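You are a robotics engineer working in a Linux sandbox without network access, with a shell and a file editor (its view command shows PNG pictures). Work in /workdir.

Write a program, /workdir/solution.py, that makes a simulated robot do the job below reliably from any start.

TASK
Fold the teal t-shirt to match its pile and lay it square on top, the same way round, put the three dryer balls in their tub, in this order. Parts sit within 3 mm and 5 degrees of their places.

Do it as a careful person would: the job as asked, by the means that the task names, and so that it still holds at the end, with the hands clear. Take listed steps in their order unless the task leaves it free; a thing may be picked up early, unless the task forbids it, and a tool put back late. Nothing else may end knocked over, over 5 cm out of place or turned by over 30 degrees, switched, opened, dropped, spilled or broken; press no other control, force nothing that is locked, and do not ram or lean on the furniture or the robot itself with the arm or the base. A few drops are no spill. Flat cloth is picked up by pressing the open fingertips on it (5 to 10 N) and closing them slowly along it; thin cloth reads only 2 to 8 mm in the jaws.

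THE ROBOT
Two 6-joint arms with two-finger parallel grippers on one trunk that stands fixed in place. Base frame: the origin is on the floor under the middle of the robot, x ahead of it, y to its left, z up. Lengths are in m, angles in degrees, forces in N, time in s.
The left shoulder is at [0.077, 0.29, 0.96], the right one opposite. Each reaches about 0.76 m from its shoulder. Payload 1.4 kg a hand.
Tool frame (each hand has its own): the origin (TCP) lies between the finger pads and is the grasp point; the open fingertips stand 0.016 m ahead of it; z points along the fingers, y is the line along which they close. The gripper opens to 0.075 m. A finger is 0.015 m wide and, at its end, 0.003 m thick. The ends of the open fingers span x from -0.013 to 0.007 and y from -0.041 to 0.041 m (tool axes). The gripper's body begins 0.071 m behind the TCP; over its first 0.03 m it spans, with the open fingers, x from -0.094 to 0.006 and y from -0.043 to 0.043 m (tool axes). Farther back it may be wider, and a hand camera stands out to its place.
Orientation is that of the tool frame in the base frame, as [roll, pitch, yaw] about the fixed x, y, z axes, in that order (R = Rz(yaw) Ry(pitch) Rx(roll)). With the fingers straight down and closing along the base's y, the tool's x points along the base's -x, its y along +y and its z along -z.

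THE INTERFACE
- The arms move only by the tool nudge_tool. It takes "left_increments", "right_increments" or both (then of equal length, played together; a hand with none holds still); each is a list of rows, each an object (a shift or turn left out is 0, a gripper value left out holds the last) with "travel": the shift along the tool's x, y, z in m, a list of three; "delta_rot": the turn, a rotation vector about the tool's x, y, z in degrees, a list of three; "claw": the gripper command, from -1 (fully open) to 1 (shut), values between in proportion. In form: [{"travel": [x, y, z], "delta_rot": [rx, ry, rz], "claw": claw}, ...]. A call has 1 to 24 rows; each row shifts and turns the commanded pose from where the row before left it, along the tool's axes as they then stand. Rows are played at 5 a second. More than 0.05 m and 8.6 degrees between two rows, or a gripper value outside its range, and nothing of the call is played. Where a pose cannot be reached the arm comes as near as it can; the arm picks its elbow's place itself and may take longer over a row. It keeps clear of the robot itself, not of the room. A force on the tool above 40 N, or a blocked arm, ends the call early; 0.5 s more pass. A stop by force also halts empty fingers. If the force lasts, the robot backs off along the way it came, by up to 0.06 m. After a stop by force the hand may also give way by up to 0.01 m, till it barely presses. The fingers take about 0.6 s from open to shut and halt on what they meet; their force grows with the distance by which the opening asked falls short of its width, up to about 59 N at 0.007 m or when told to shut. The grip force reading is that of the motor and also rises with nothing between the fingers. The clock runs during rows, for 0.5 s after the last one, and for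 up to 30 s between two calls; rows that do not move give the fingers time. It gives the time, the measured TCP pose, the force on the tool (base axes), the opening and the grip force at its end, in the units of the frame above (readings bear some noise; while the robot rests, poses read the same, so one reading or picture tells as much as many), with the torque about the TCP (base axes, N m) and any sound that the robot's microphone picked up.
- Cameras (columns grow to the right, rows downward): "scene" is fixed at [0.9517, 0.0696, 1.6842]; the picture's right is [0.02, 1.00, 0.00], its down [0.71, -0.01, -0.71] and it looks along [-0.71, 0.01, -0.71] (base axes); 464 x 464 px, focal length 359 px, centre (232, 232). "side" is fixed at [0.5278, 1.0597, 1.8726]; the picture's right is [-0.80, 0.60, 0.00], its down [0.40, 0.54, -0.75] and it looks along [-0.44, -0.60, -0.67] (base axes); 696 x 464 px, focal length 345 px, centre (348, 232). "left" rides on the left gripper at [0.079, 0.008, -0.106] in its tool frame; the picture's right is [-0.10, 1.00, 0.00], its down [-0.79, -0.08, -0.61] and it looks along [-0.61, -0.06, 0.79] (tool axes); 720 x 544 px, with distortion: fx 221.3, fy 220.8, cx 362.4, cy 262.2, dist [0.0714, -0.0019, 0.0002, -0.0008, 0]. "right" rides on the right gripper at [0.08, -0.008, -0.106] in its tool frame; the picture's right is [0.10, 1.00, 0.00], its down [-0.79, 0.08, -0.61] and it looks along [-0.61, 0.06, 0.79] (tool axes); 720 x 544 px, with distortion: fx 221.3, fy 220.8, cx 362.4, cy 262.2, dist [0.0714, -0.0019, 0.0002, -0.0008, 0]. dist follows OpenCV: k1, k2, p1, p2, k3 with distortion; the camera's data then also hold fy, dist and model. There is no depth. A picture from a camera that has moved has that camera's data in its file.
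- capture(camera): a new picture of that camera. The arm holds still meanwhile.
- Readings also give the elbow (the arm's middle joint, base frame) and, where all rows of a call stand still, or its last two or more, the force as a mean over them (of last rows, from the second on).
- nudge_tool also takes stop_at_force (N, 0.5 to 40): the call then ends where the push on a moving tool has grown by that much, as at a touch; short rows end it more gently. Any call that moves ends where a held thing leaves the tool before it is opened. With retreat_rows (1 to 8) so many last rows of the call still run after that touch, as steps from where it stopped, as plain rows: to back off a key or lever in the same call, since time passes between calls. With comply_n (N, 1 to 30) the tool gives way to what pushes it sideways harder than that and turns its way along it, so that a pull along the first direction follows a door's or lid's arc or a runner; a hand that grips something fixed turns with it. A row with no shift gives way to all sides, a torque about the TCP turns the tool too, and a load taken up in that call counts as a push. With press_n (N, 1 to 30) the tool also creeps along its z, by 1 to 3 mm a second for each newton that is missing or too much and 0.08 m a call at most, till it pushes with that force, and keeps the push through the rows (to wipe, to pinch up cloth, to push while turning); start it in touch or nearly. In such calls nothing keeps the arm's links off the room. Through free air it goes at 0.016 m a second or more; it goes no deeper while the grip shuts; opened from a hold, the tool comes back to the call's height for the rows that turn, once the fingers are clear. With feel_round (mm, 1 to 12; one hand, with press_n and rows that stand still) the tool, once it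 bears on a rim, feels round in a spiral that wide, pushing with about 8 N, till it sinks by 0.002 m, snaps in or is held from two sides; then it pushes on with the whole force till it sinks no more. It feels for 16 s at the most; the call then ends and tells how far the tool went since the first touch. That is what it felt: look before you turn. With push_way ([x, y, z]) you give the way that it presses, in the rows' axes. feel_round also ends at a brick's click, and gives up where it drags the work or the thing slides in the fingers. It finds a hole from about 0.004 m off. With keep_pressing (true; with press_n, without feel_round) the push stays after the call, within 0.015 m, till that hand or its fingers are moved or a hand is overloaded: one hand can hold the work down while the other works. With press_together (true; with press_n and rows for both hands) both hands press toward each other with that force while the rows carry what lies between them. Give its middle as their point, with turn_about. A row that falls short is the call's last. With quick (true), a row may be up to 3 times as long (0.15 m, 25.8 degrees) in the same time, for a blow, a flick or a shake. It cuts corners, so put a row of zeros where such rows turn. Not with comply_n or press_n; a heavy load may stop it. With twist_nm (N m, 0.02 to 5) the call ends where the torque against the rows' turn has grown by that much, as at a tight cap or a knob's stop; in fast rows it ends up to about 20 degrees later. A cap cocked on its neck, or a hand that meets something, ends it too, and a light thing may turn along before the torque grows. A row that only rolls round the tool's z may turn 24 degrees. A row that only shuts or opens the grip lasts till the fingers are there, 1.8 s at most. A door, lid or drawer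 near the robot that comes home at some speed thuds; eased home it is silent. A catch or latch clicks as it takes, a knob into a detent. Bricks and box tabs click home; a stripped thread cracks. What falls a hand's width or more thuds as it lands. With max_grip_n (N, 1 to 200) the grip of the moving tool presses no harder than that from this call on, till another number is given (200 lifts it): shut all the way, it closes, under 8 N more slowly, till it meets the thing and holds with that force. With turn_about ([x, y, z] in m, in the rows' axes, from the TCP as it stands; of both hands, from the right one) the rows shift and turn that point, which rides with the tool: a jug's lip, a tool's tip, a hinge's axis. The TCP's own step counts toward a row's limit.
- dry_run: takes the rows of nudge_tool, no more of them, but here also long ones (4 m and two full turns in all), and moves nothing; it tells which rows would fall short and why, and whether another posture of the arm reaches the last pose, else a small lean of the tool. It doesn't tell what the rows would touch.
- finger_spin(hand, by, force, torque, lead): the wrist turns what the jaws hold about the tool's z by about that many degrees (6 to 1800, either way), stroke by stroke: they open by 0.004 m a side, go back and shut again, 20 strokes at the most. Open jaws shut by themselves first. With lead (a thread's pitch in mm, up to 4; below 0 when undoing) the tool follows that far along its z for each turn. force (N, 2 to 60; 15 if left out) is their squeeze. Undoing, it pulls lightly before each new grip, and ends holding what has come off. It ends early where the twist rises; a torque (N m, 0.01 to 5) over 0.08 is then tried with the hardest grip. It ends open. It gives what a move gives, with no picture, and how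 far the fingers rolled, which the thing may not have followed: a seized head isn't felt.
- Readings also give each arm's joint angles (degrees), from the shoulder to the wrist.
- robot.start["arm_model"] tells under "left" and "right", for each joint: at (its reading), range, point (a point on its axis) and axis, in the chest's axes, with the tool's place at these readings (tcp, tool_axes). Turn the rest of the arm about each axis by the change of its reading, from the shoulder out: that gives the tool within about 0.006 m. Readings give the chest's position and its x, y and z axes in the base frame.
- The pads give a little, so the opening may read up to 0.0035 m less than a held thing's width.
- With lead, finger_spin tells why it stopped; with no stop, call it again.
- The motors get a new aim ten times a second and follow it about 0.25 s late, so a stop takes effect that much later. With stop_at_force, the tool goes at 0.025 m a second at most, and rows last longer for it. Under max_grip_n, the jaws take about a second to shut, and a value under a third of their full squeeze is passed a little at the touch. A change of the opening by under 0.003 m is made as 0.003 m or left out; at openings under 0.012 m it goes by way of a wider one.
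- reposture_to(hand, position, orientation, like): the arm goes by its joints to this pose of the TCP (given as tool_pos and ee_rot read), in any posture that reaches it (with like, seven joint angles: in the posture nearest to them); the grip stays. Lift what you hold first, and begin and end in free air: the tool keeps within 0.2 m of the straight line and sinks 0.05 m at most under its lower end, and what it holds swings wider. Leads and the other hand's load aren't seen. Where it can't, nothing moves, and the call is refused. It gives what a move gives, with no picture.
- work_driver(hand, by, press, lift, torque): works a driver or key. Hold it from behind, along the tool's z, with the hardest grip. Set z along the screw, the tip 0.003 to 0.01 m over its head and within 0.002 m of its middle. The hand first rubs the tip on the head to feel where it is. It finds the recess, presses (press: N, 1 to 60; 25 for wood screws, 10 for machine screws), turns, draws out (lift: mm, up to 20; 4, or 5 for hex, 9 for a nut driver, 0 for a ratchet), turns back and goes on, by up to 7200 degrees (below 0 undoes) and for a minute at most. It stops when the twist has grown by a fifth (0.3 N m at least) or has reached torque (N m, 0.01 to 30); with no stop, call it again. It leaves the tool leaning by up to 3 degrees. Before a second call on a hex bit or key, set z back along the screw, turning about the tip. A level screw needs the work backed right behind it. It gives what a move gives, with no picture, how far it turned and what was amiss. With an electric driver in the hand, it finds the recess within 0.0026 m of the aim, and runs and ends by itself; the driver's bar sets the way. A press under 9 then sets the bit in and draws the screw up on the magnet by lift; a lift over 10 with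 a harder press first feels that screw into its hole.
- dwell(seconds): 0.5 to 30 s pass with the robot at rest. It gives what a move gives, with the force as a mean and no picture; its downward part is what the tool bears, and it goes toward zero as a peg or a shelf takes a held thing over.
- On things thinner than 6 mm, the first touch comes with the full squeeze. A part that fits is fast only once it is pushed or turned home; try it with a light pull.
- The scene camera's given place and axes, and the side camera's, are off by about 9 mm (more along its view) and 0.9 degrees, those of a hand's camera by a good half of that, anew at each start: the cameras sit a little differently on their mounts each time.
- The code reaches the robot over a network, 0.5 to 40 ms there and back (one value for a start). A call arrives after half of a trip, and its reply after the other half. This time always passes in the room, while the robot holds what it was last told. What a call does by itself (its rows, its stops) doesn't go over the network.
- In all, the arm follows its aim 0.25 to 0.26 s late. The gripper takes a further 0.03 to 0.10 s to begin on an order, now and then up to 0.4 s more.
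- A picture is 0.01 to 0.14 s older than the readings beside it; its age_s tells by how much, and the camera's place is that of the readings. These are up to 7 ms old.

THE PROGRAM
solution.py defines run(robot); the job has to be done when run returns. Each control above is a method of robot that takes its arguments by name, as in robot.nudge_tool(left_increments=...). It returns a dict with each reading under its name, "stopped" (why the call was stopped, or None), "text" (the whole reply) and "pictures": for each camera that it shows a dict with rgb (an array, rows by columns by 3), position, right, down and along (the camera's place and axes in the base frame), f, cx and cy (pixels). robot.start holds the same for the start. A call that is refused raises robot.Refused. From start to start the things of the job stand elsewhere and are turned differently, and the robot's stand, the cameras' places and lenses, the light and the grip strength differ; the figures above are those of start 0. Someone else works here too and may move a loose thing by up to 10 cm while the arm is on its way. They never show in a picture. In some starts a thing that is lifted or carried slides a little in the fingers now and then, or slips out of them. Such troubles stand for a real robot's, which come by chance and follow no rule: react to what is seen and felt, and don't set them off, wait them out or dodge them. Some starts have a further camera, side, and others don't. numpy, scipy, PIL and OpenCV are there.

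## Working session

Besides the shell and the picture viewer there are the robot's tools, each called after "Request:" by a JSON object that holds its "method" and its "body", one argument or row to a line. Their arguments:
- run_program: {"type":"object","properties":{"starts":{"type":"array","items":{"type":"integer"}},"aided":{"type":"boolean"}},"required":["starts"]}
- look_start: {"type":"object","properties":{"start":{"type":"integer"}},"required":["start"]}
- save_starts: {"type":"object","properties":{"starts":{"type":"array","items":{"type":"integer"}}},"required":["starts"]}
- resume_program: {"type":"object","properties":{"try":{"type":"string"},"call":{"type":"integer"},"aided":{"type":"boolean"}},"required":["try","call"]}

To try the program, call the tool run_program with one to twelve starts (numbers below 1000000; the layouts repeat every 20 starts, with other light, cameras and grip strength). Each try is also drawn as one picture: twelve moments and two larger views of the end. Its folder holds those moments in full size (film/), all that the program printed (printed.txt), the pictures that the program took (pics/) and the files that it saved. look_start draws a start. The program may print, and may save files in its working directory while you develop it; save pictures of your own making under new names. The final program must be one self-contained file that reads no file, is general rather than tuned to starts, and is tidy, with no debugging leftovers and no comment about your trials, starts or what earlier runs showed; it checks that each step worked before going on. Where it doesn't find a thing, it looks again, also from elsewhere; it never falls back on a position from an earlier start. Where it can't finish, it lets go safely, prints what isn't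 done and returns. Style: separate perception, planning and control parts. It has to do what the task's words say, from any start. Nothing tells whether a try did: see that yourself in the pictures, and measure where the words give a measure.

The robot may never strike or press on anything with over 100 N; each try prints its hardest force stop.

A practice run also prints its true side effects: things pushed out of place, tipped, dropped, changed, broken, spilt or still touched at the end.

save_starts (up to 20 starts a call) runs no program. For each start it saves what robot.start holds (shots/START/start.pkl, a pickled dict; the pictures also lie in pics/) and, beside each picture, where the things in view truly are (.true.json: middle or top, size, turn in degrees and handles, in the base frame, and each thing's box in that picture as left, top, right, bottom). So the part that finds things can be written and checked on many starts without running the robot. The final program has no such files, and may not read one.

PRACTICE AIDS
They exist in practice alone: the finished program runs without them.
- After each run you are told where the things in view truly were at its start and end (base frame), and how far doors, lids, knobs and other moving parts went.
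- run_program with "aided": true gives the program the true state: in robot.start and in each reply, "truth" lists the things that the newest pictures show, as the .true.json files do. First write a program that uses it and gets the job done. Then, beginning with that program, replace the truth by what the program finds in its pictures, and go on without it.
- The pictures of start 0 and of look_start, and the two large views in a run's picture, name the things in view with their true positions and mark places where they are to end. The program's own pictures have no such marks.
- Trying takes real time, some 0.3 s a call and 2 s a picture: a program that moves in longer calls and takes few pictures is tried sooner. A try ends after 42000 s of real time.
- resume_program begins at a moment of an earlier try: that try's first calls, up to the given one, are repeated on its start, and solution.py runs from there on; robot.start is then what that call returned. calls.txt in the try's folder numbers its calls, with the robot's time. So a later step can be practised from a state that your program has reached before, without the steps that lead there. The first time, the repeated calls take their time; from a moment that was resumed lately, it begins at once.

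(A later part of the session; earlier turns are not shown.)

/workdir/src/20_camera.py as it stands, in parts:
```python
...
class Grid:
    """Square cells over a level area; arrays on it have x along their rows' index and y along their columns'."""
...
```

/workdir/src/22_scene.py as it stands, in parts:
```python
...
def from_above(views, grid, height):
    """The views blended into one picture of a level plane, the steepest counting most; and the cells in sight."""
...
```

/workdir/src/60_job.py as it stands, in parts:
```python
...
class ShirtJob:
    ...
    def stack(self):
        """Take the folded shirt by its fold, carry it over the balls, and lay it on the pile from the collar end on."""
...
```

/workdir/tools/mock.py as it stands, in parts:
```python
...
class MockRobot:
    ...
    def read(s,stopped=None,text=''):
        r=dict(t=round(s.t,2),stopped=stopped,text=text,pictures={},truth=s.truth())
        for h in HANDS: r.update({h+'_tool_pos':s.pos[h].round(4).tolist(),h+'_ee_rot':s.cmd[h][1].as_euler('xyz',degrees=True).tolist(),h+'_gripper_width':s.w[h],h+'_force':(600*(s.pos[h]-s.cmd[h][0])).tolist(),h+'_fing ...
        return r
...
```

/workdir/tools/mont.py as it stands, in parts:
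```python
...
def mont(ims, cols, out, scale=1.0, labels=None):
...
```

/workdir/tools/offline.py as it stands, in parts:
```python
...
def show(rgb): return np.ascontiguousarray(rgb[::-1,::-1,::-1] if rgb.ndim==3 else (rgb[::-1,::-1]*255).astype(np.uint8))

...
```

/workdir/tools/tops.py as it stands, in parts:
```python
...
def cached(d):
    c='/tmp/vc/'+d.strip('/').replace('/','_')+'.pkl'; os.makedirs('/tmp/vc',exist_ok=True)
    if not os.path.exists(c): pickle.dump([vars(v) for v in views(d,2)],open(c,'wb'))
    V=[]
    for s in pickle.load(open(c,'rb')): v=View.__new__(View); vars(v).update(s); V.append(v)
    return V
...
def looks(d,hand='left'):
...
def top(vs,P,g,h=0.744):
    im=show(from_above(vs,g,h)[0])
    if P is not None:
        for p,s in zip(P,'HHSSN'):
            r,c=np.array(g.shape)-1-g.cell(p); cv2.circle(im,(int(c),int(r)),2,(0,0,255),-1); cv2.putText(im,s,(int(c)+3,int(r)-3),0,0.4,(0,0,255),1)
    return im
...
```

View /workdir/view/t6.png

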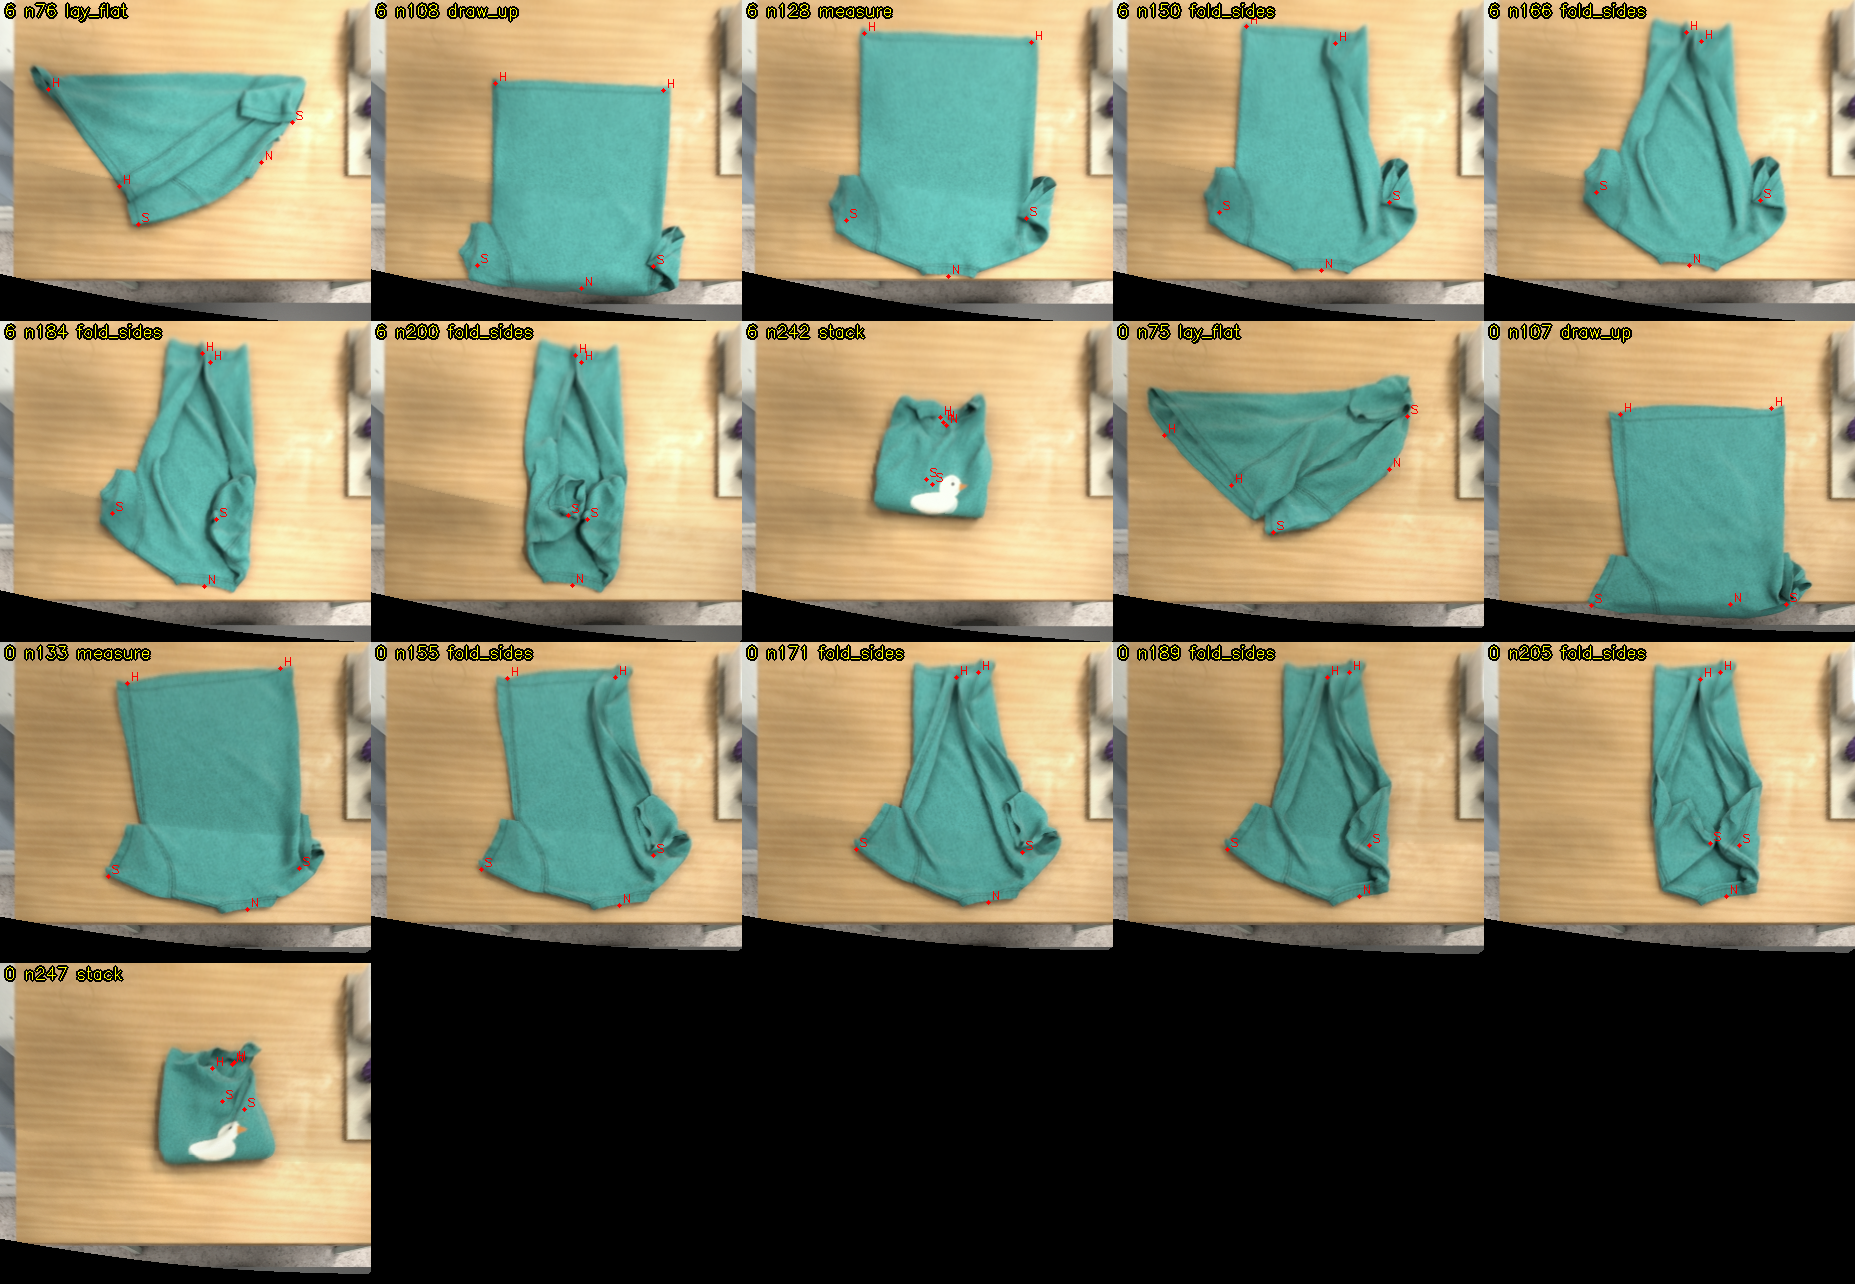

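View /workdir/runs/009_start6/film.png

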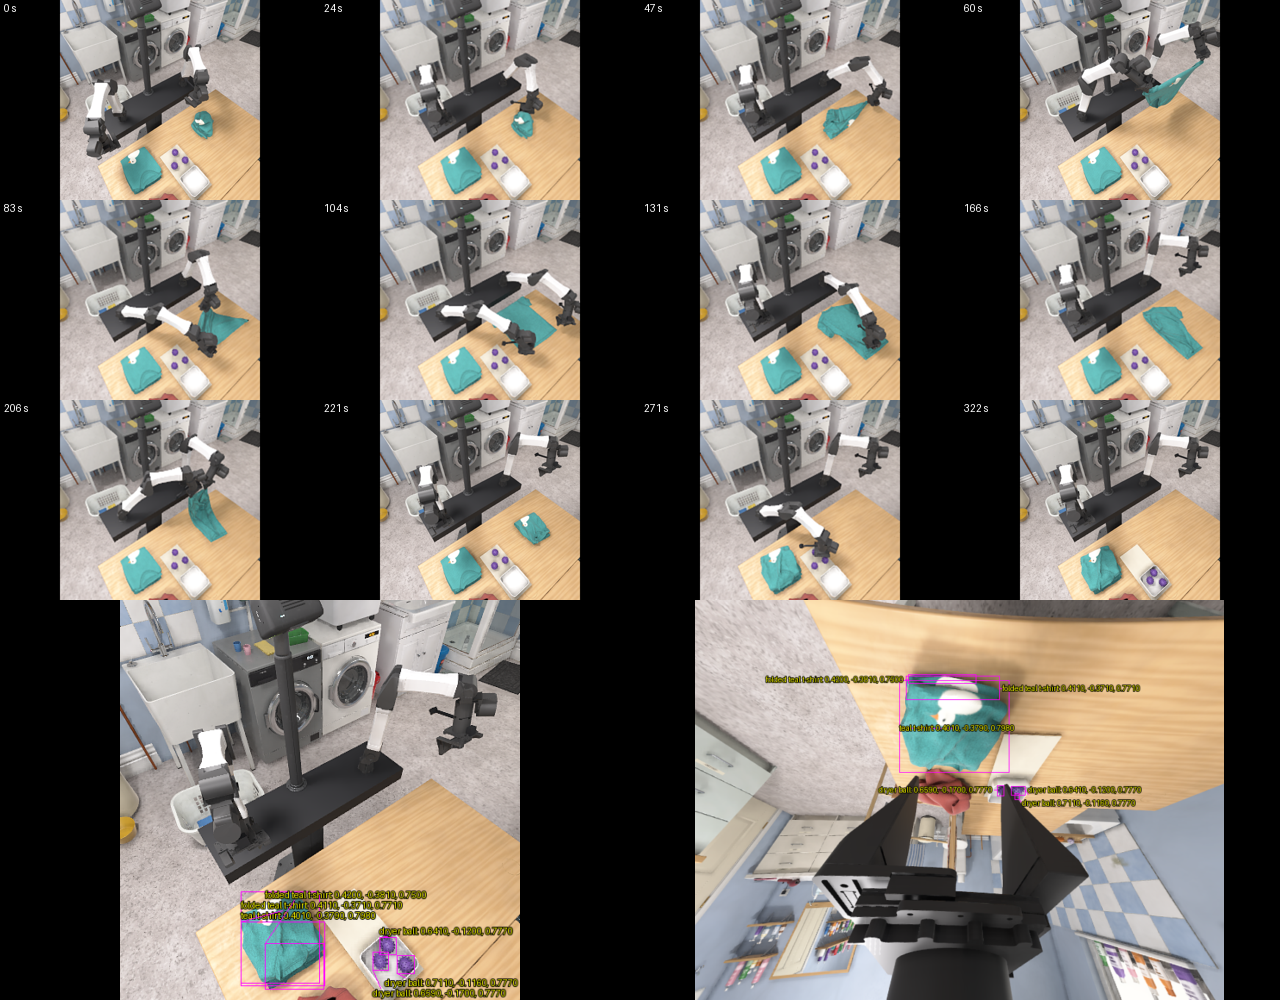

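```bash
cd /workdir && grep "== balls" runs/009_start6/notes.txt | cut -c1-900; ls runs/009_start6/pics | tail -22 | tr '\n' ' '; ls runs/009_start6/film; python - <<'E'
__name__='x'; exec(open('/workdir/tools/tops.py').read())
d='runs/009_start6'; V=cached(d)
print([(v.n,v.hand,v.stack[-4:-2]) for v in V if v.n>225][:16])
g=Grid((0.24,-0.56),(0.6,-0.2),0.0008)
ims=[]
a=[v for v in V if v.hand=='right' and 229<v.n<245]; ims.append(show(from_above(a[:2],g,0.781)[0]))
for v in [v for v in V if v.hand=='right' and v.n>261][:6]:
    if 'find' in v.stack or 'check_stack' in v.stack: ims.append(show(from_above([v],g,0.8)[0]))
mont(ims,4,'view/e6.png',1.0,['']*9)
E
```

```text
267 t=257 == balls [{'name': 'teal t-shirt', 'centre': [0.401, -0.379, 0.798], 'corners': [[0.33, -0.256, 0.795], [0.292, -0.45, 0.801], [0.497, -0.487, 0.8], [0.519, -0.299, 0.798]], 'top_z': 0.828, 'own_corners': [[0.497, -0.407, 0.791], [0.504, -0.422, 0.789], [0.391, -0.368, 0.803], [0.396, -0.363, 0.793]], 'lies_open': 0.26, 'neck': [0.525, -0.395, 0.783]}]
325_right.json 325_right.png 328_right.json 328_right.png 331_right.json 331_right.png 336_right.json 336_right.png 347_right.json 347_right.png 351_right.json 351_right.png 354_right.json 354_right.png 358_right.json 358_right.png 370_right.json 370_right.png 373_right.json 373_right.png 376_right.json 376_right.png 00_0s.png
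01_24s.png
02_47s.png
03_60s.png
04_83s.png
05_104s.png
06_131s.png
07_166s.png
08_206s.png
09_221s.png
10_271s.png
11_322s.png
[(234, 'right', ['look_at_pile', 'find']), (237, 'right', ['look_at_pile', 'find']), (242, 'left', ['look_at_shirt', 'find']), (245, 'left', ['look_at_shirt', 'find']), (251, 'left', ['new', 'look_closer']), (252, 'right', ['new', 'look_closer']), (271, 'right', ['new', 'look']), (274, 'right', ['look', 'find']), (277, 'right', ['look', 'find']), (281, 'right', ['run', 'move_ball']), (292, 'right', ['new', 'look']), (295, 'right', ['look', 'find']), (298, 'right', ['look', 'find']), (302, 'right', ['run', 'move_ball']), (313, 'right', ['new', 'look']), (316, 'right', ['look', 'find'])]
```

View /workdir/view/e6.png

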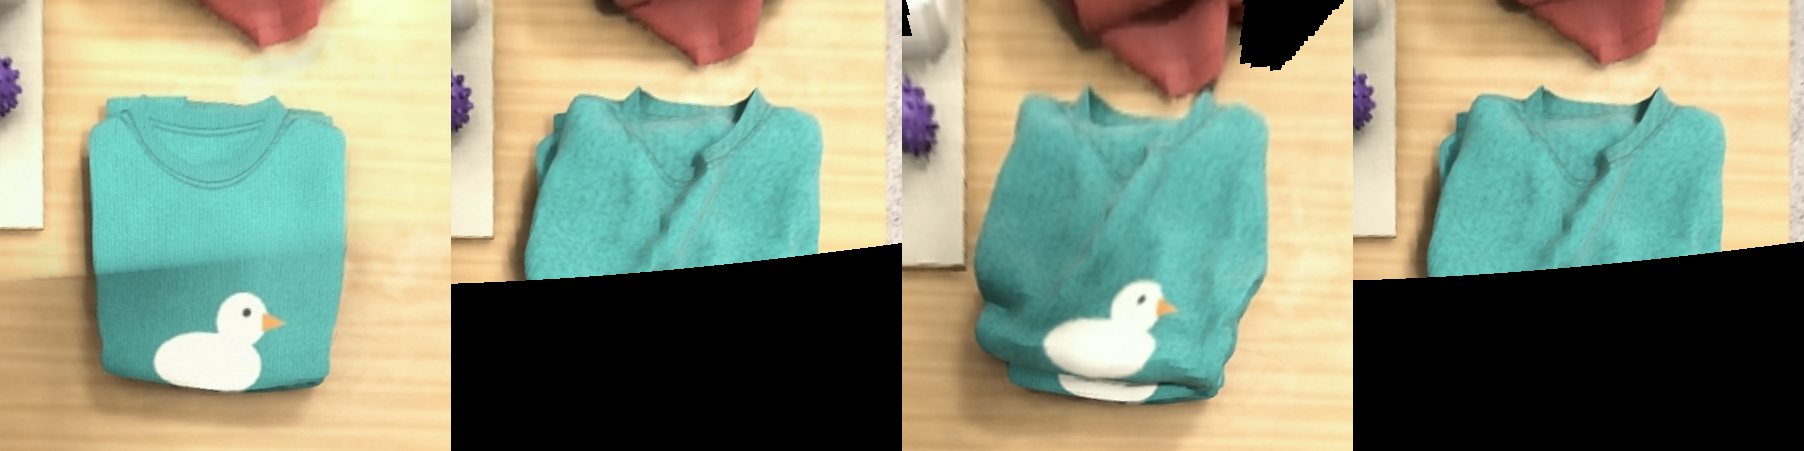

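```bash
cd /workdir && python tools/tops.py view/t7.png 7 0.72 runs/009_start{3,4,7,8,9,16}
```

```text
(no output)
```

View /workdir/view/t7.png

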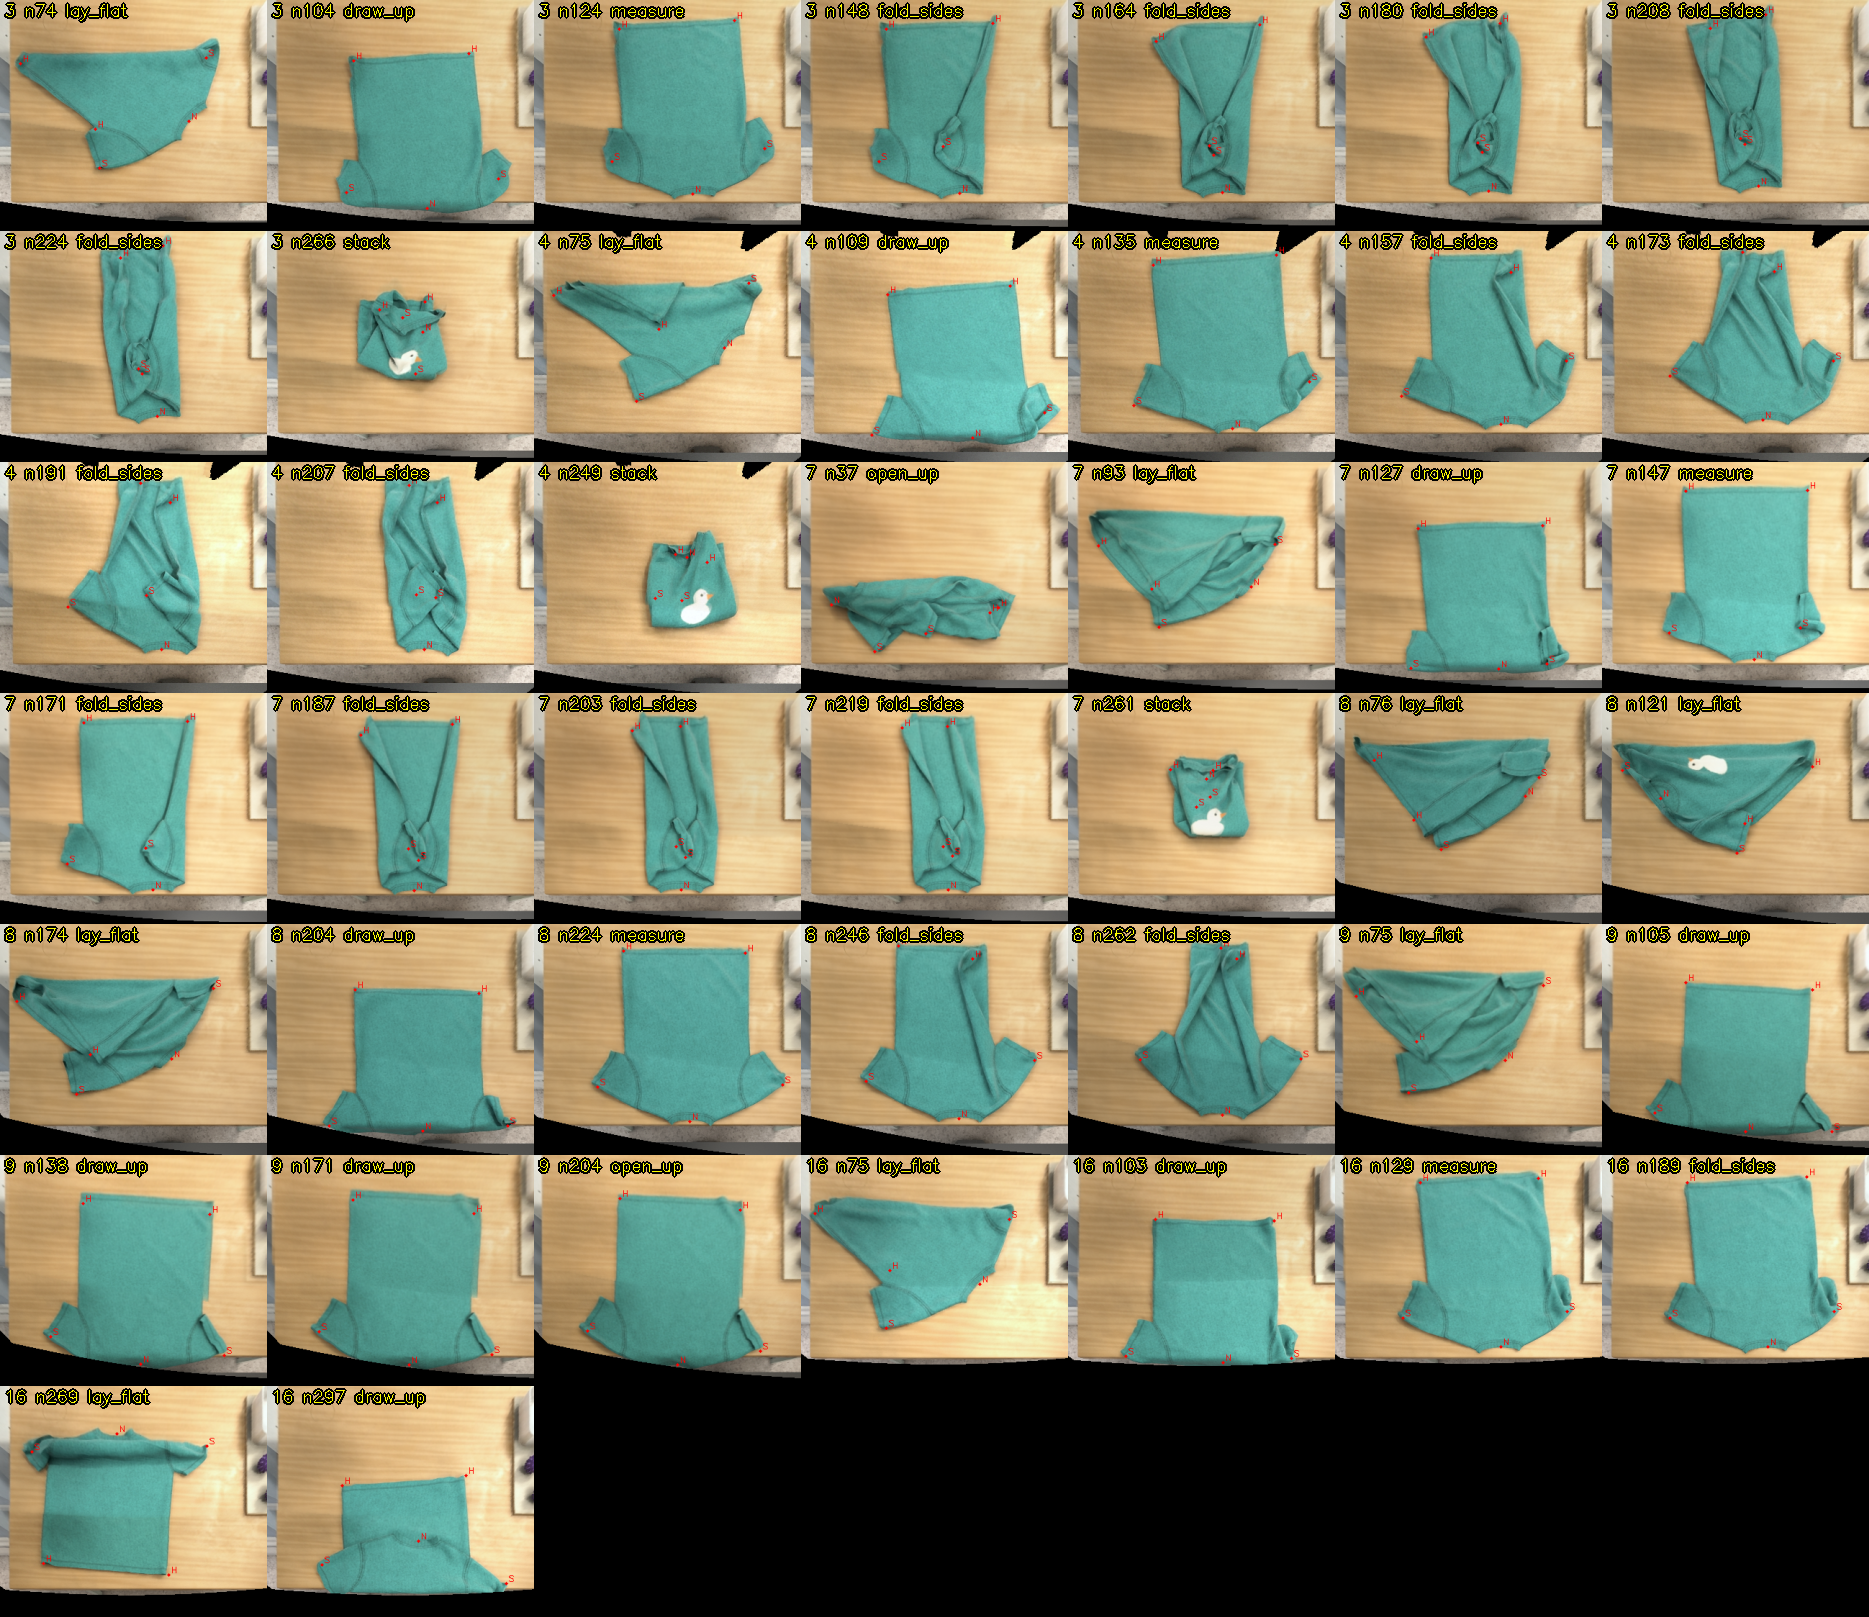

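```bash
cd /workdir && python tools/tops.py view/t8.png 6 0.8 lay_flat,draw_up runs/009_start{1,2,5,13}; for s in 1 2 5 13 8; do echo "-- $s"; grep -E "spread|held|hung" runs/009_start$s/notes.txt | cut -c1-210 | sed 's/  */ /g; s/, /,/g'; done
```

```text
-- 1
31 t=26 held {'left': [0.452,0.102]} [(0.0022,4,0)] ([[408,287,742],[438,243,742],[426,96,748],[357,233,746],[413,182,795]],0.854)
45 t=42 held {'left': [0.418,0.034]} [(0.0021,3,0)] ([[401,41,749],[381,254,751],[388,527,764],[285,178,745],[351,277,788]],0.797)
57 t=55 held {'right': [0.391,-0.004]} [(0.0019,1,-8)] ([[393,521,768],[375,364,742],[437,85,741],[359,143,751],[371,35,767]],0.79)
67 t=60 hung [0.572,{'left': 2.428,'right': -5.557}] ([[351,564,1157],[359,371,919],[371,35,1038],[330,280,917],[320,78,1119]],1.188)
78 t=72 spread Spread(ov 0.827 dbl 1 o [0.006,0.221] hd 128 shr 0.87) print 0.0
117 t=107 held {'left': [0.541,0.032]} [(0.0021,23,-30)] ([[591,559,747],[381,384,742],[531,38,748],[356,289,746],[544,80,756]],0.782)
131 t=124 held {'left': [0.299,-0.01]} [(0.0032,0,0)] ([[295,-2,750],[288,240,760],[372,524,744],[316,80,741],[382,356,742]],0.78)
143 t=136 held {'right': [0.435,0.023]} [(0.0022,11,7)] ([[408,521,769],[309,228,741],[324,46,746],[355,179,769],[454,76,751]],0.778)
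153 t=141 hung [0.53,{'left': -3.288,'right': 4.277}] ([[363,544,1167],[368,348,905],[340,49,1067],[347,323,915],[330,105,1092]],1.195)
164 t=153 spread Spread(ov 0.805 dbl 1 o [0.004,0.234] hd 130 shr 0.85) print 0.0
188 t=175 held {'left': [0.633,0.039]} [(0.0016,45,1)] ([[610,538,772],[371,361,742],[516,37,748],[374,327,746],[542,94,751]],0.774)
200 t=188 held {'right': [0.326,0.006]} [(0.0029,2,-15)] ([[334,6,751],[351,217,742],[383,399,780],[375,220,751],[466,446,744]],0.792)
210 t=193 hung [0.561,{'left': 9.327,'right': -6.055}] ([[369,12,1188],[346,203,916],[386,433,1147],[362,245,922],[371,489,1054]],1.188)
221 t=205 spread Spread(ov 0.807 dbl 1 o [0.013,0.233] hd -56 shr 0.85) print 0.0
260 t=241 held {'left': [0.554,0.524]} [(0.0016,22,53)] ([[620,33,742],[364,207,748],[637,447,750],[373,251,747],[507,501,742]],0.768)
275 t=259 held {'left': [0.317,0.026]} [(0.0029,1,-30)] ([[303,43,741],[271,90,750],[461,304,752],[305,243,758],[398,460,742]],0.795)
-- 2
29 t=24 held {'left': [0.451,0.108]} [(0.002,4,0)] ([[408,287,742],[438,243,742],[430,92,750],[357,233,746],[413,181,795]],0.853)
43 t=41 held {'left': [0.327,0.046]} [(0.0023,0,-15)] ([[322,38,745],[422,233,745],[383,536,763],[361,128,746],[355,285,742]],0.792)
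55 t=54 held {'right': [0.437,0.036]} [(0.0026,14,23)] ([[402,536,759],[379,209,758],[354,23,745],[387,176,770],[373,67,755]],0.794)
67 t=59 hung [0.541,{'left': -17.89,'right': 19.918}] ([[354,567,1167],[356,353,912],[341,14,1067],[331,348,900],[321,102,1027]],1.174)
78 t=72 spread Spread(ov 0.883 dbl 1 o [0.004,0.208] hd 133 shr 0.90) print 0.0
96 t=88 held {'left': [0.613,0.006]} [(0.0017,43,0)] ([[624,548,748],[377,342,742],[534,-10,746],[356,335,750],[473,87,742]],0.761)
108 t=102 held {'right': [0.375,0.032]} [(0.002,4,7)] ([[364,2,741],[333,161,757],[441,453,743],[320,209,753],[306,421,742]],0.796)
120 t=107 hung [0.544,{'left': 4.074,'right': 11.373}] ([[360,24,1134],[333,221,928],[393,488,1135],[374,258,893],[353,499,1034]],1.183)
131 t=120 spread Spread(ov 0.888 dbl 1 o [0.0,0.225] hd -53 shr 0.91) print 0.0
143 t=130 held {'left': [0.618,0.02]} [(0.0017,40,0)] ([[596,16,744],[377,202,752],[602,469,741],[399,249,747],[476,484,742]],0.772)
155 t=142 held {'right': [0.372,0.009]} [(0.0023,4,22)] ([[391,521,763],[404,232,764],[262,42,741],[405,148,750],[293,52,755]],0.787)
165 t=147 hung [0.561,{'left': 4.152,'right': 26.274}] ([[338,554,1158],[359,375,923],[370,44,1040],[379,182,1152],[314,80,1094]],1.179)
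176 t=160 spread Spread(ov 0.789 dbl 1 o [-0.022,0.227] hd 51 shr 0.85) print 0.0
188 t=170 held {'left': [0.625,0.01]} [(0.002,43,0)] ([[590,546,745],[377,362,742],[506,28,744],[633,175,754],[527,70,746]],0.778)
206 t=184 held {'right': [0.277,0.071]} [(0.0017,2,-30)] ([[279,58,750],[416,113,757],[393,404,775],[340,228,749],[394,445,742]],0.785)
222 t=190 hung [0.56,{'left': 16.202,'right': -14.216}] ([[361,5,1171],[385,220,912],[386,564,1048],[324,268,932],[333,504,1070]],1.178)
233 t=203 spread Spread(ov 0.893 dbl 1 o [0.001,0.228] hd -131 shr 0.92) print 30.9
245 t=213 held {'left': [0.616,0.015]} [(0.0014,40,0)] ([[622,12,749],[369,213,742],[535,557,742],[368,266,749],[506,501,750]],0.786)
-- 5
29 t=24 held {'left': [0.449,0.106]} [(0.0021,4,0)] ([[408,287,742],[438,243,742],[426,95,749],[357,233,746],[412,184,796]],0.855)
49 t=47 held {'left': [0.431,0.033]} [(0.0024,4,-8)] ([[416,30,752],[349,224,748],[395,519,767],[259,133,744],[365,278,773]],0.791)
67 t=66 held {'right': [0.407,0.039]} [(0.0024,7,15)] ([[395,533,770],[346,322,741],[423,72,741],[357,155,761],[397,37,744]],0.779)
77 t=71 hung [0.519,{'left': -7.194,'right': 15.466}] ([[350,556,1175],[384,438,920],[334,89,959],[329,249,975],[353,44,1169]],1.187)
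88 t=84 spread Spread(ov 0.831 dbl 1 o [0.04,0.235] hd 108 shr 0.85) print 0.0
106 t=100 held {'left': [0.627,0.041]} [(0.0024,44,8)] ([[617,544,757],[386,424,748],[414,72,751],[424,229,752],[618,37,751]],0.766)
120 t=117 held {'left': [0.354,0.08]} [(0.0024,1,-7)] ([[341,77,741],[345,82,745],[370,427,741],[382,327,741],[380,537,747]],0.787)
132 t=130 held {'right': [0.396,0.035]} [(0.0021,4,-15)] ([[360,353,741],[396,531,759],[292,177,764],[391,37,757],[328,127,759]],0.781)
146 t=136 hung [0.557,{'left': -5.758,'right': -13.315}] ([[318,360,992],[355,575,1169],[365,403,851],[355,9,1182],[379,145,960]],1.185)
157 t=149 spread Spread(ov 0.851 dbl 1 o [0.033,0.207] hd 44 shr 0.95) print 0.0
166 t=158 held {'left': [0.32,0.383],'right': [0.614,0.031]} [(0.0024,3,82),(0.0024,43,0)] ([[422,356,751],[633,560,755],[319,386,743],[608,27,758],[424,134,742]],0.769)
176 t=163 hung [0.508,{'left': 42.22,'right': -40.153}] ([[383,54,813],[373,396,829],[361,458,1180],[347,-51,1182],[357,194,1083]],1.199)
187 t=175 spread Spread(ov 0.961 dbl 0 o [0.0,0.435] hd 181 shr 1.02) print 52.0
199 t=186 held {'left': [0.594,0.038]} [(0.0018,40,22)] ([[600,36,741],[604,367,753],[229,450,746],[240,-68,756],[293,192,742]],0.769)
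211 t=199 held {'right': [0.375,0.009]} [(0.0028,4,15)] ([[405,532,757],[414,228,741],[345,8,766],[288,167,760],[227,129,752]],0.805)
221 t=204 hung [0.563,{'left': 26.359,'right': 18.92}] ([[366,577,1168],[398,246,1125],[328,11,1171],[366,383,854],[377,124,973]],1.19)
232 t=217 spread Spread(ov 0.835 dbl 1 o [0.029,0.2] hd 44 shr 0.89) print 0.0
-- 13
30 t=25 held {'left': [0.354,0.284]} [(0.0027,3,60)] ([[358,225,742],[434,243,741],[456,122,741],[376,298,741],[531,168,742]],0.867)
44 t=42 held {'left': [0.447,0.141]} [(0.0027,0,22)] ([[347,319,741],[444,131,746],[403,170,741],[388,488,741],[370,322,753]],0.791)
58 t=55 held {'right': [0.259,0.061]} [(0.0021,4,-30)] ([[443,240,788],[412,530,763],[433,262,741],[252,54,740],[415,62,760]],0.788)
70 t=60 hung [0.541,{'right': -11.709,'left': 40.429}] ([[425,336,1003],[367,564,1169],[398,402,861],[355,22,1157],[391,138,961]],1.184)
81 t=72 spread Spread(ov 0.786 dbl 0 o [0.024,0.209] hd 40 shr 0.89) print 44.8
105 t=95 held {'left': [0.64,0.031]} [(0.0027,45,-7)] ([[492,340,742],[666,546,742],[341,400,741],[615,28,757],[435,131,742]],0.769)
119 t=111 held {'left': [0.295,0.082]} [(0.0021,1,-23)] ([[446,308,743],[322,103,741],[292,69,754],[392,553,757],[270,327,763]],0.781)
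131 t=124 held {'right': [0.326,0.045]} [(0.0018,2,-15)] ([[356,24,744],[440,224,742],[403,533,769],[328,34,751],[327,284,754]],0.784)
143 t=129 hung [0.534,{'right': -4.952,'left': -13.057}] ([[371,130,797],[410,465,812],[358,554,1167],[364,18,1163],[349,288,1104]],1.182)
154 t=141 spread Spread(ov 0.854 dbl 1 o [-0.006,0.344] hd 178 shr 0.96) print 0.0
166 t=151 held {'left': [0.284,0.136]} [(0.0018,1,-45)] ([[277,138,742],[272,470,746],[600,547,759],[610,34,755],[542,290,746]],0.771)
178 t=164 held {'right': [0.411,0.038]} [(0.0021,10,15)] ([[411,539,761],[336,220,763],[353,131,741],[330,187,746],[447,50,755]],0.782)
190 t=169 hung [0.546,{'right': 15.651,'left': -44.835}] ([[357,570,1163],[351,405,874],[368,44,941],[327,271,951],[349,57,1137]],1.17)
201 t=182 spread Spread(ov 0.928 dbl 1 o [0.067,0.242] hd 116 shr 0.87) print 0.0
225 t=204 held {'left': [0.615,0.021]} [(0.0012,45,0)] ([[611,559,751],[360,401,742],[396,26,742],[402,259,757],[595,47,748]],0.762)
227 t=206 PRINT open_up: stopped in row 8 (left hand): the held thing left the tool; the commanded pose is now the measured one
-- 8
30 t=25 held {'left': [0.347,0.263]} [(0.0023,2,53)] ([[502,195,742],[424,180,741],[405,300,741],[479,127,743],[329,253,741]],0.862)
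44 t=42 held {'left': [0.336,0.015]} [(0.0027,0,-23)] ([[357,16,741],[305,78,744],[359,406,741],[392,287,747],[386,508,750]],0.783)
56 t=55 held {'right': [0.438,0.051]} [(0.003,16,0)] ([[397,491,755],[318,307,753],[364,54,763],[318,177,750],[370,53,751]],0.808)
68 t=60 hung [0.526,{'right': -3.429,'left': -26.347}] ([[355,514,1140],[331,386,983],[331,40,1110],[343,315,893],[387,78,1045]],1.181)
79 t=72 spread Spread(ov 0.796 dbl 1 o [-0.001,0.21] hd 126 shr 0.85) print 0.0
91 t=83 held {'left': [0.636,0.023]} [(0.0017,43,0)] ([[603,499,755],[434,394,742],[546,41,768],[350,322,746],[498,90,742]],0.775)
103 t=97 held {'right': [0.394,0.042]} [(0.003,7,8)] ([[367,36,741],[363,186,748],[342,546,744],[329,217,741],[350,396,757]],0.795)
113 t=101 hung [0.513,{'right': 9.324,'left': 1.625}] ([[347,34,1143],[378,216,955],[340,558,1104],[367,234,900],[310,443,1049]],1.186)
124 t=115 spread Spread(ov 0.835 dbl 1 o [-0.005,0.217] hd -50 shr 0.90) print 37.8
142 t=131 held {'left': [0.631,0.034]} [(0.0019,44,0)] ([[582,25,746],[425,218,741],[574,555,746],[341,239,744],[490,452,749]],0.776)
154 t=145 held {'right': [0.289,0.05]} [(0.0023,2,-225)] ([[384,513,775],[351,243,792],[291,44,749],[379,308,741],[328,142,744]],0.8)
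166 t=150 hung [0.536,{'right': -210.894,'left': 14.309}] ([[332,526,1162],[322,364,974],[357,19,1176],[370,407,847],[380,146,942]],1.181)
177 t=164 spread Spread(ov 0.915 dbl 1 o [0.027,0.219] hd 41 shr 1.00) print 0.0
186 t=173 held {'left': [0.325,0.401],'right': [0.603,0.045]} [(0.0025,3,75),(0.003,43,8)] ([[566,571,755],[419,367,756],[617,44,765],[323,404,745],[408,147,746]],0.771)
196 t=178 hung [0.488,{'right': -31.471,'left': 35.737}] ([[372,383,819],[359,47,819],[369,-55,1176],[364,452,1176],[322,189,1098]],1.192)
207 t=191 spread Spread(ov 0.967 dbl 0 o [-0.005,0.43] hd 180 shr 1.02) print 0.0
216 t=199 held {'left': [0.599,0.374],'right': [0.595,0.032]} [(0.0017,25,-38),(0.0013,38,38)] ([[600,364,752],[596,29,741],[233,-67,750],[229,445,748],[206,188,661]],0.761)
227 t=210 spread Spread(ov 0.951 dbl 0 o [-0.002,0.473] hd 181 shr 1.02) print 0.0
239 t=221 held {'left': [0.647,0.017]} [(0.0019,44,-15)] ([[719,350,751],[701,11,742],[333,-75,749],[344,441,747],[239,186,742]],0.758)
255 t=236 held {'left': [0.686,0.357]} [(0.0017,37,0)] ([[719,362,753],[689,158,768],[406,-26,749],[344,441,747],[244,183,742]],0.774)
```

View /workdir/view/t8.png

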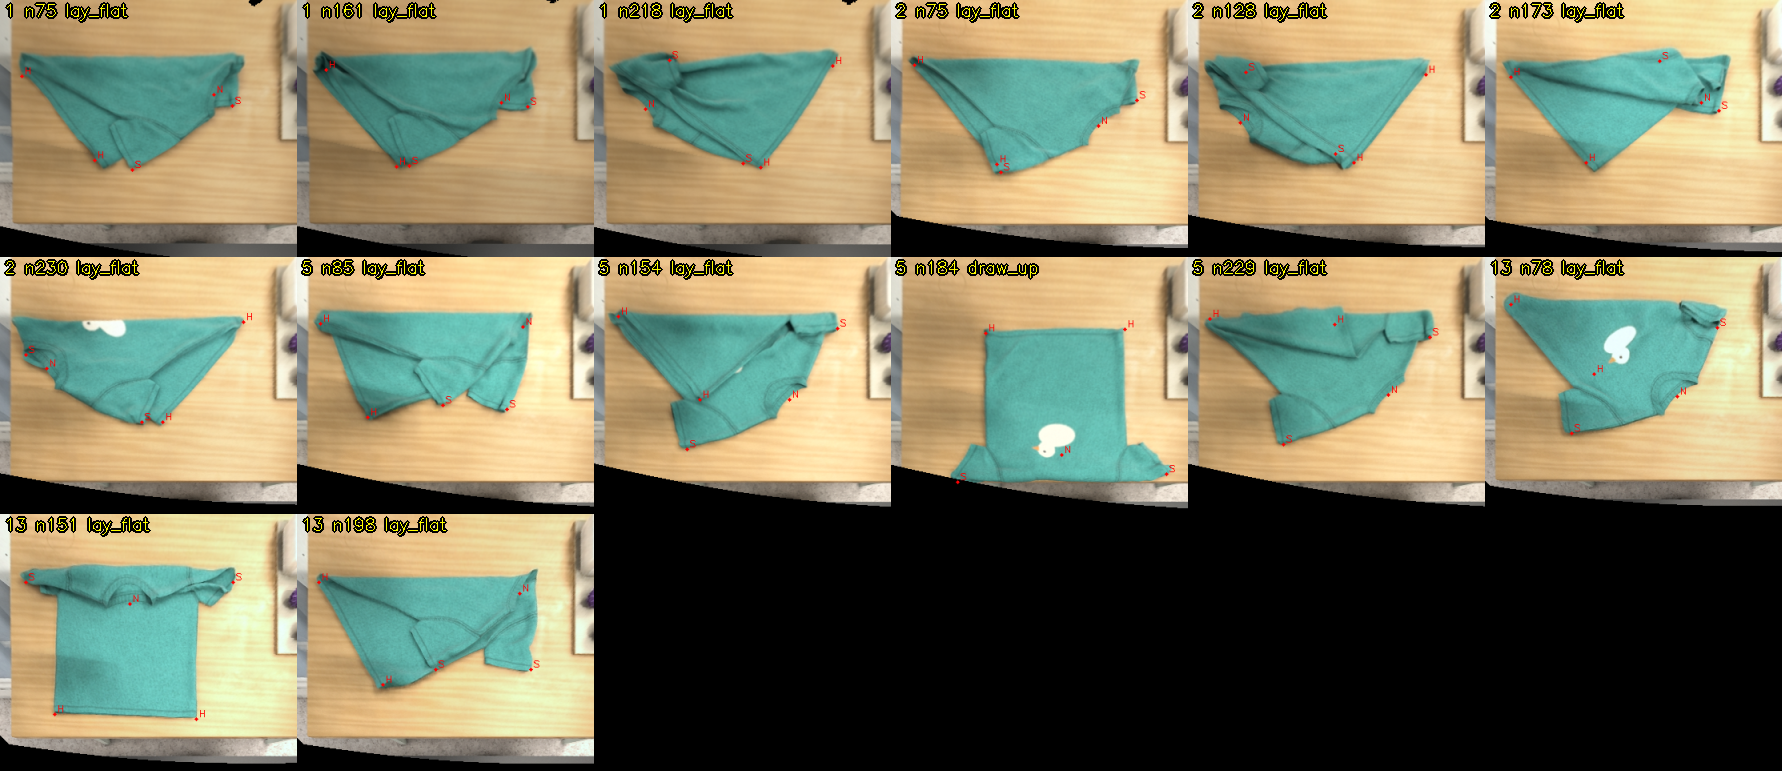

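```bash
cd /workdir && python - <<'E'
__name__='x'; exec(open('/workdir/tools/tops.py').read())
ims=[];L=[]
for s in (6,0,3,4,7):
    d=f'runs/009_start{s}'; K=looks(d)
    i=[k for k,(a,b,P) in enumerate(K) if 'stack' in a.stack][0]
    a,b,P=K[i-1]; g=Grid((0.2,0.06),(0.76,0.38),0.001); ims.append(top([a,b],P,g,0.752)); L.append(str(s))
for s in (6,0,3,4,7):
    d=f'runs/009_start{s}'; K=looks(d)
    i=[k for k,(a,b,P) in enumerate(K) if 'stack' in a.stack][0]
    a,b,P=K[i]; g=Grid((0.2,0.06),(0.76,0.38),0.001); ims.append(top([a,b],P,g,0.762)); L.append(str(s))
mont(ims,5,'view/p.png',1.0,L)
E
for s in 0 3 4 7; do echo "-- $s"; sed -n '/== fold_across/,/LATE/p' runs/009_start$s/notes.txt | grep -vE "closer|body|pile" | cut -c1-230 | sed 's/  */ /g; s/, /,/g'; done
```

```text
-- 0
208 t=194 == fold_across min 76 ([[706,189,748],[719,149,763],[375,110,748],[378,168,756],[272,135,742]],0.787)
214 t=198 box Box([0.501,0.18] hd -177.3 L 0.461 W 0.203) match 0.89
223 t=212 held {'left': [0.305,0.248],'right': [0.295,0.097]} [(0.0046,15,-83),(0.0031,26,90)] ([[705,189,748],[719,148,763],[372,115,748],[377,170,755],[288,137,754]],0.787)
230 t=215 hem -0.269 [0.568,0.198] ([[537,186,746],[548,144,763],[318,124,927],[295,172,934],[279,138,1009]],1.029)
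232 t=218 carried {'left': [0.36,0.253,0.927],'right': [0.366,0.123,0.927]} {'left': [0.572,0.263,0.77],'right': [0.579,0.133,0.77]} [0.0041,0.0031]
234 t=221 let go ([[570,197,745],[583,151,757],[488,133,765],[505,177,766],[578,156,778]],0.787)
234 t=221 == stack min 91 ([[570,197,745],[583,151,757],[488,133,765],[505,177,766],[578,156,778]],0.787)
250 t=233 box Box([0.489,0.198] hd 6.0 L 0.221 W 0.210) match 0.88
257 t=238 PRINT stack: the hands would meet
257 t=238 let go ([[570,197,745],[583,151,757],[488,133,765],[505,177,766],[578,156,779]],0.787)
257 t=238 == stack min 93 ([[570,197,745],[583,151,757],[488,133,765],[505,177,766],[578,156,779]],0.787)
275 t=252 box Box([0.489,0.199] hd 7.0 L 0.223 W 0.209) match 0.88
284 t=261 held {'left': [0.397,0.267],'right': [0.401,0.109]} [(0.006,15,-75),(0.0044,25,-263)] ([[569,195,745],[579,145,756],[478,131,766],[504,176,767],[575,152,778]],0.788)
286 t=263 carried {'left': [0.49,0.274,0.902],'right': [0.506,0.144,0.902]} {'left': [0.45,0.269,1.048],'right': [0.466,0.139,1.048]} [0.0058,0.0043]
288 t=269 LATE
-- 3
227 t=209 == fold_across min 82 ([[706,287,748],[741,167,760],[398,237,757],[383,226,771],[266,185,742]],0.792)
233 t=213 box Box([0.5,0.23] hd -178.0 L 0.475 W 0.200) match 0.93
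242 t=226 held {'left': [0.33,0.303],'right': [0.29,0.139]} [(0.0061,14,-82),(0.002,21,88)] ([[701,288,749],[740,168,760],[392,238,757],[375,232,773],[270,194,742]],0.791)
249 t=229 hem -0.265 [0.572,0.24] ([[548,302,748],[563,178,761],[341,218,793],[331,233,945],[277,188,959]],1.012)
251 t=232 carried {'left': [0.348,0.308,0.909],'right': [0.353,0.158,0.909]} {'left': [0.54,0.314,0.771],'right': [0.545,0.164,0.771]} [0.0041,0.002]
253 t=235 let go ([[562,308,748],[584,182,761],[384,208,767],[539,244,751],[499,188,777]],0.814)
253 t=235 == stack min 95 ([[562,308,748],[584,182,761],[384,208,767],[539,244,751],[499,188,777]],0.814)
269 t=246 box Box([0.482,0.248] hd 0.0 L 0.227 W 0.231) match 0.86
278 t=259 held {'left': [0.418,0.327],'right': [0.38,0.183]} [(0.0068,15,-82),(0.0068,30,83)] ([[563,308,749],[584,183,761],[381,231,752],[539,244,751],[489,189,775]],0.813)
278 t=259 LATE
-- 4
210 t=190 == fold_across min 79 ([[717,227,758],[668,147,764],[413,206,754],[403,152,772],[260,184,742]],0.776)
216 t=194 box Box([0.495,0.183] hd -176.3 L 0.475 W 0.208) match 0.91
225 t=206 held {'left': [0.296,0.247],'right': [0.275,0.1]} [(0.0025,15,-82),(0.0045,26,90)] ([[716,227,758],[668,146,763],[407,213,754],[399,154,769],[273,188,743]],0.775)
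232 t=210 hem -0.245 [0.532,0.193] ([[507,228,756],[478,131,763],[303,215,900],[327,294,858],[269,188,1019]],1.05)
234 t=213 carried {'left': [0.305,0.25,0.926],'right': [0.314,0.108,0.926]} {'left': [0.515,0.263,0.771],'right': [0.524,0.121,0.771]} [0.0025,0.0042]
236 t=215 let go ([[525,229,749],[502,140,755],[396,211,745],[402,285,761],[515,195,765]],0.79)
236 t=215 == stack min 93 ([[525,229,749],[502,140,755],[396,211,745],[402,285,761],[515,195,765]],0.79)
252 t=226 box Box([0.441,0.192] hd 8.0 L 0.237 W 0.226) match 0.88
261 t=235 held {'left': [0.344,0.254],'right': [0.353,0.108]} [(0.0053,15,-75),(0.0053,26,-262)] ([[526,230,748],[499,139,756],[397,214,745],[400,284,762],[551,205,747]],0.782)
263 t=238 carried {'left': [0.444,0.276,0.911],'right': [0.465,0.13,0.911]} {'left': [0.402,0.27,1.057],'right': [0.423,0.124,1.057]} [0.0053,0.005]
265 t=243 LATE
-- 7
222 t=208 == fold_across min 85 ([[683,339,751],[687,215,755],[354,226,745],[328,201,770],[235,213,742]],0.785)
228 t=212 box Box([0.476,0.219] hd -178.0 L 0.479 W 0.197) match 0.93
237 t=225 held {'left': [0.279,0.29],'right': [0.271,0.138]} [(0.0034,15,-82),(0.0057,26,-270)] ([[682,339,752],[684,213,755],[353,229,745],[325,205,769],[262,222,745]],0.785)
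244 t=228 hem -0.304 [0.575,0.234] ([[547,332,751],[540,207,755],[279,237,895],[320,180,913],[256,227,985]],1.0)
246 t=231 carried {'left': [0.349,0.291,0.917],'right': [0.353,0.161,0.917]} {'left': [0.551,0.298,0.769],'right': [0.555,0.168,0.769]} [0.003,0.0053]
248 t=235 let go ([[570,335,744],[566,219,751],[464,265,774],[493,226,745],[542,236,770]],0.795)
248 t=235 == stack min 99 ([[570,335,744],[566,219,751],[464,265,774],[493,226,745],[542,236,770]],0.795)
264 t=247 box Box([0.488,0.228] hd 1.0 L 0.214 W 0.195) match 0.91
272 t=254 LATE
```

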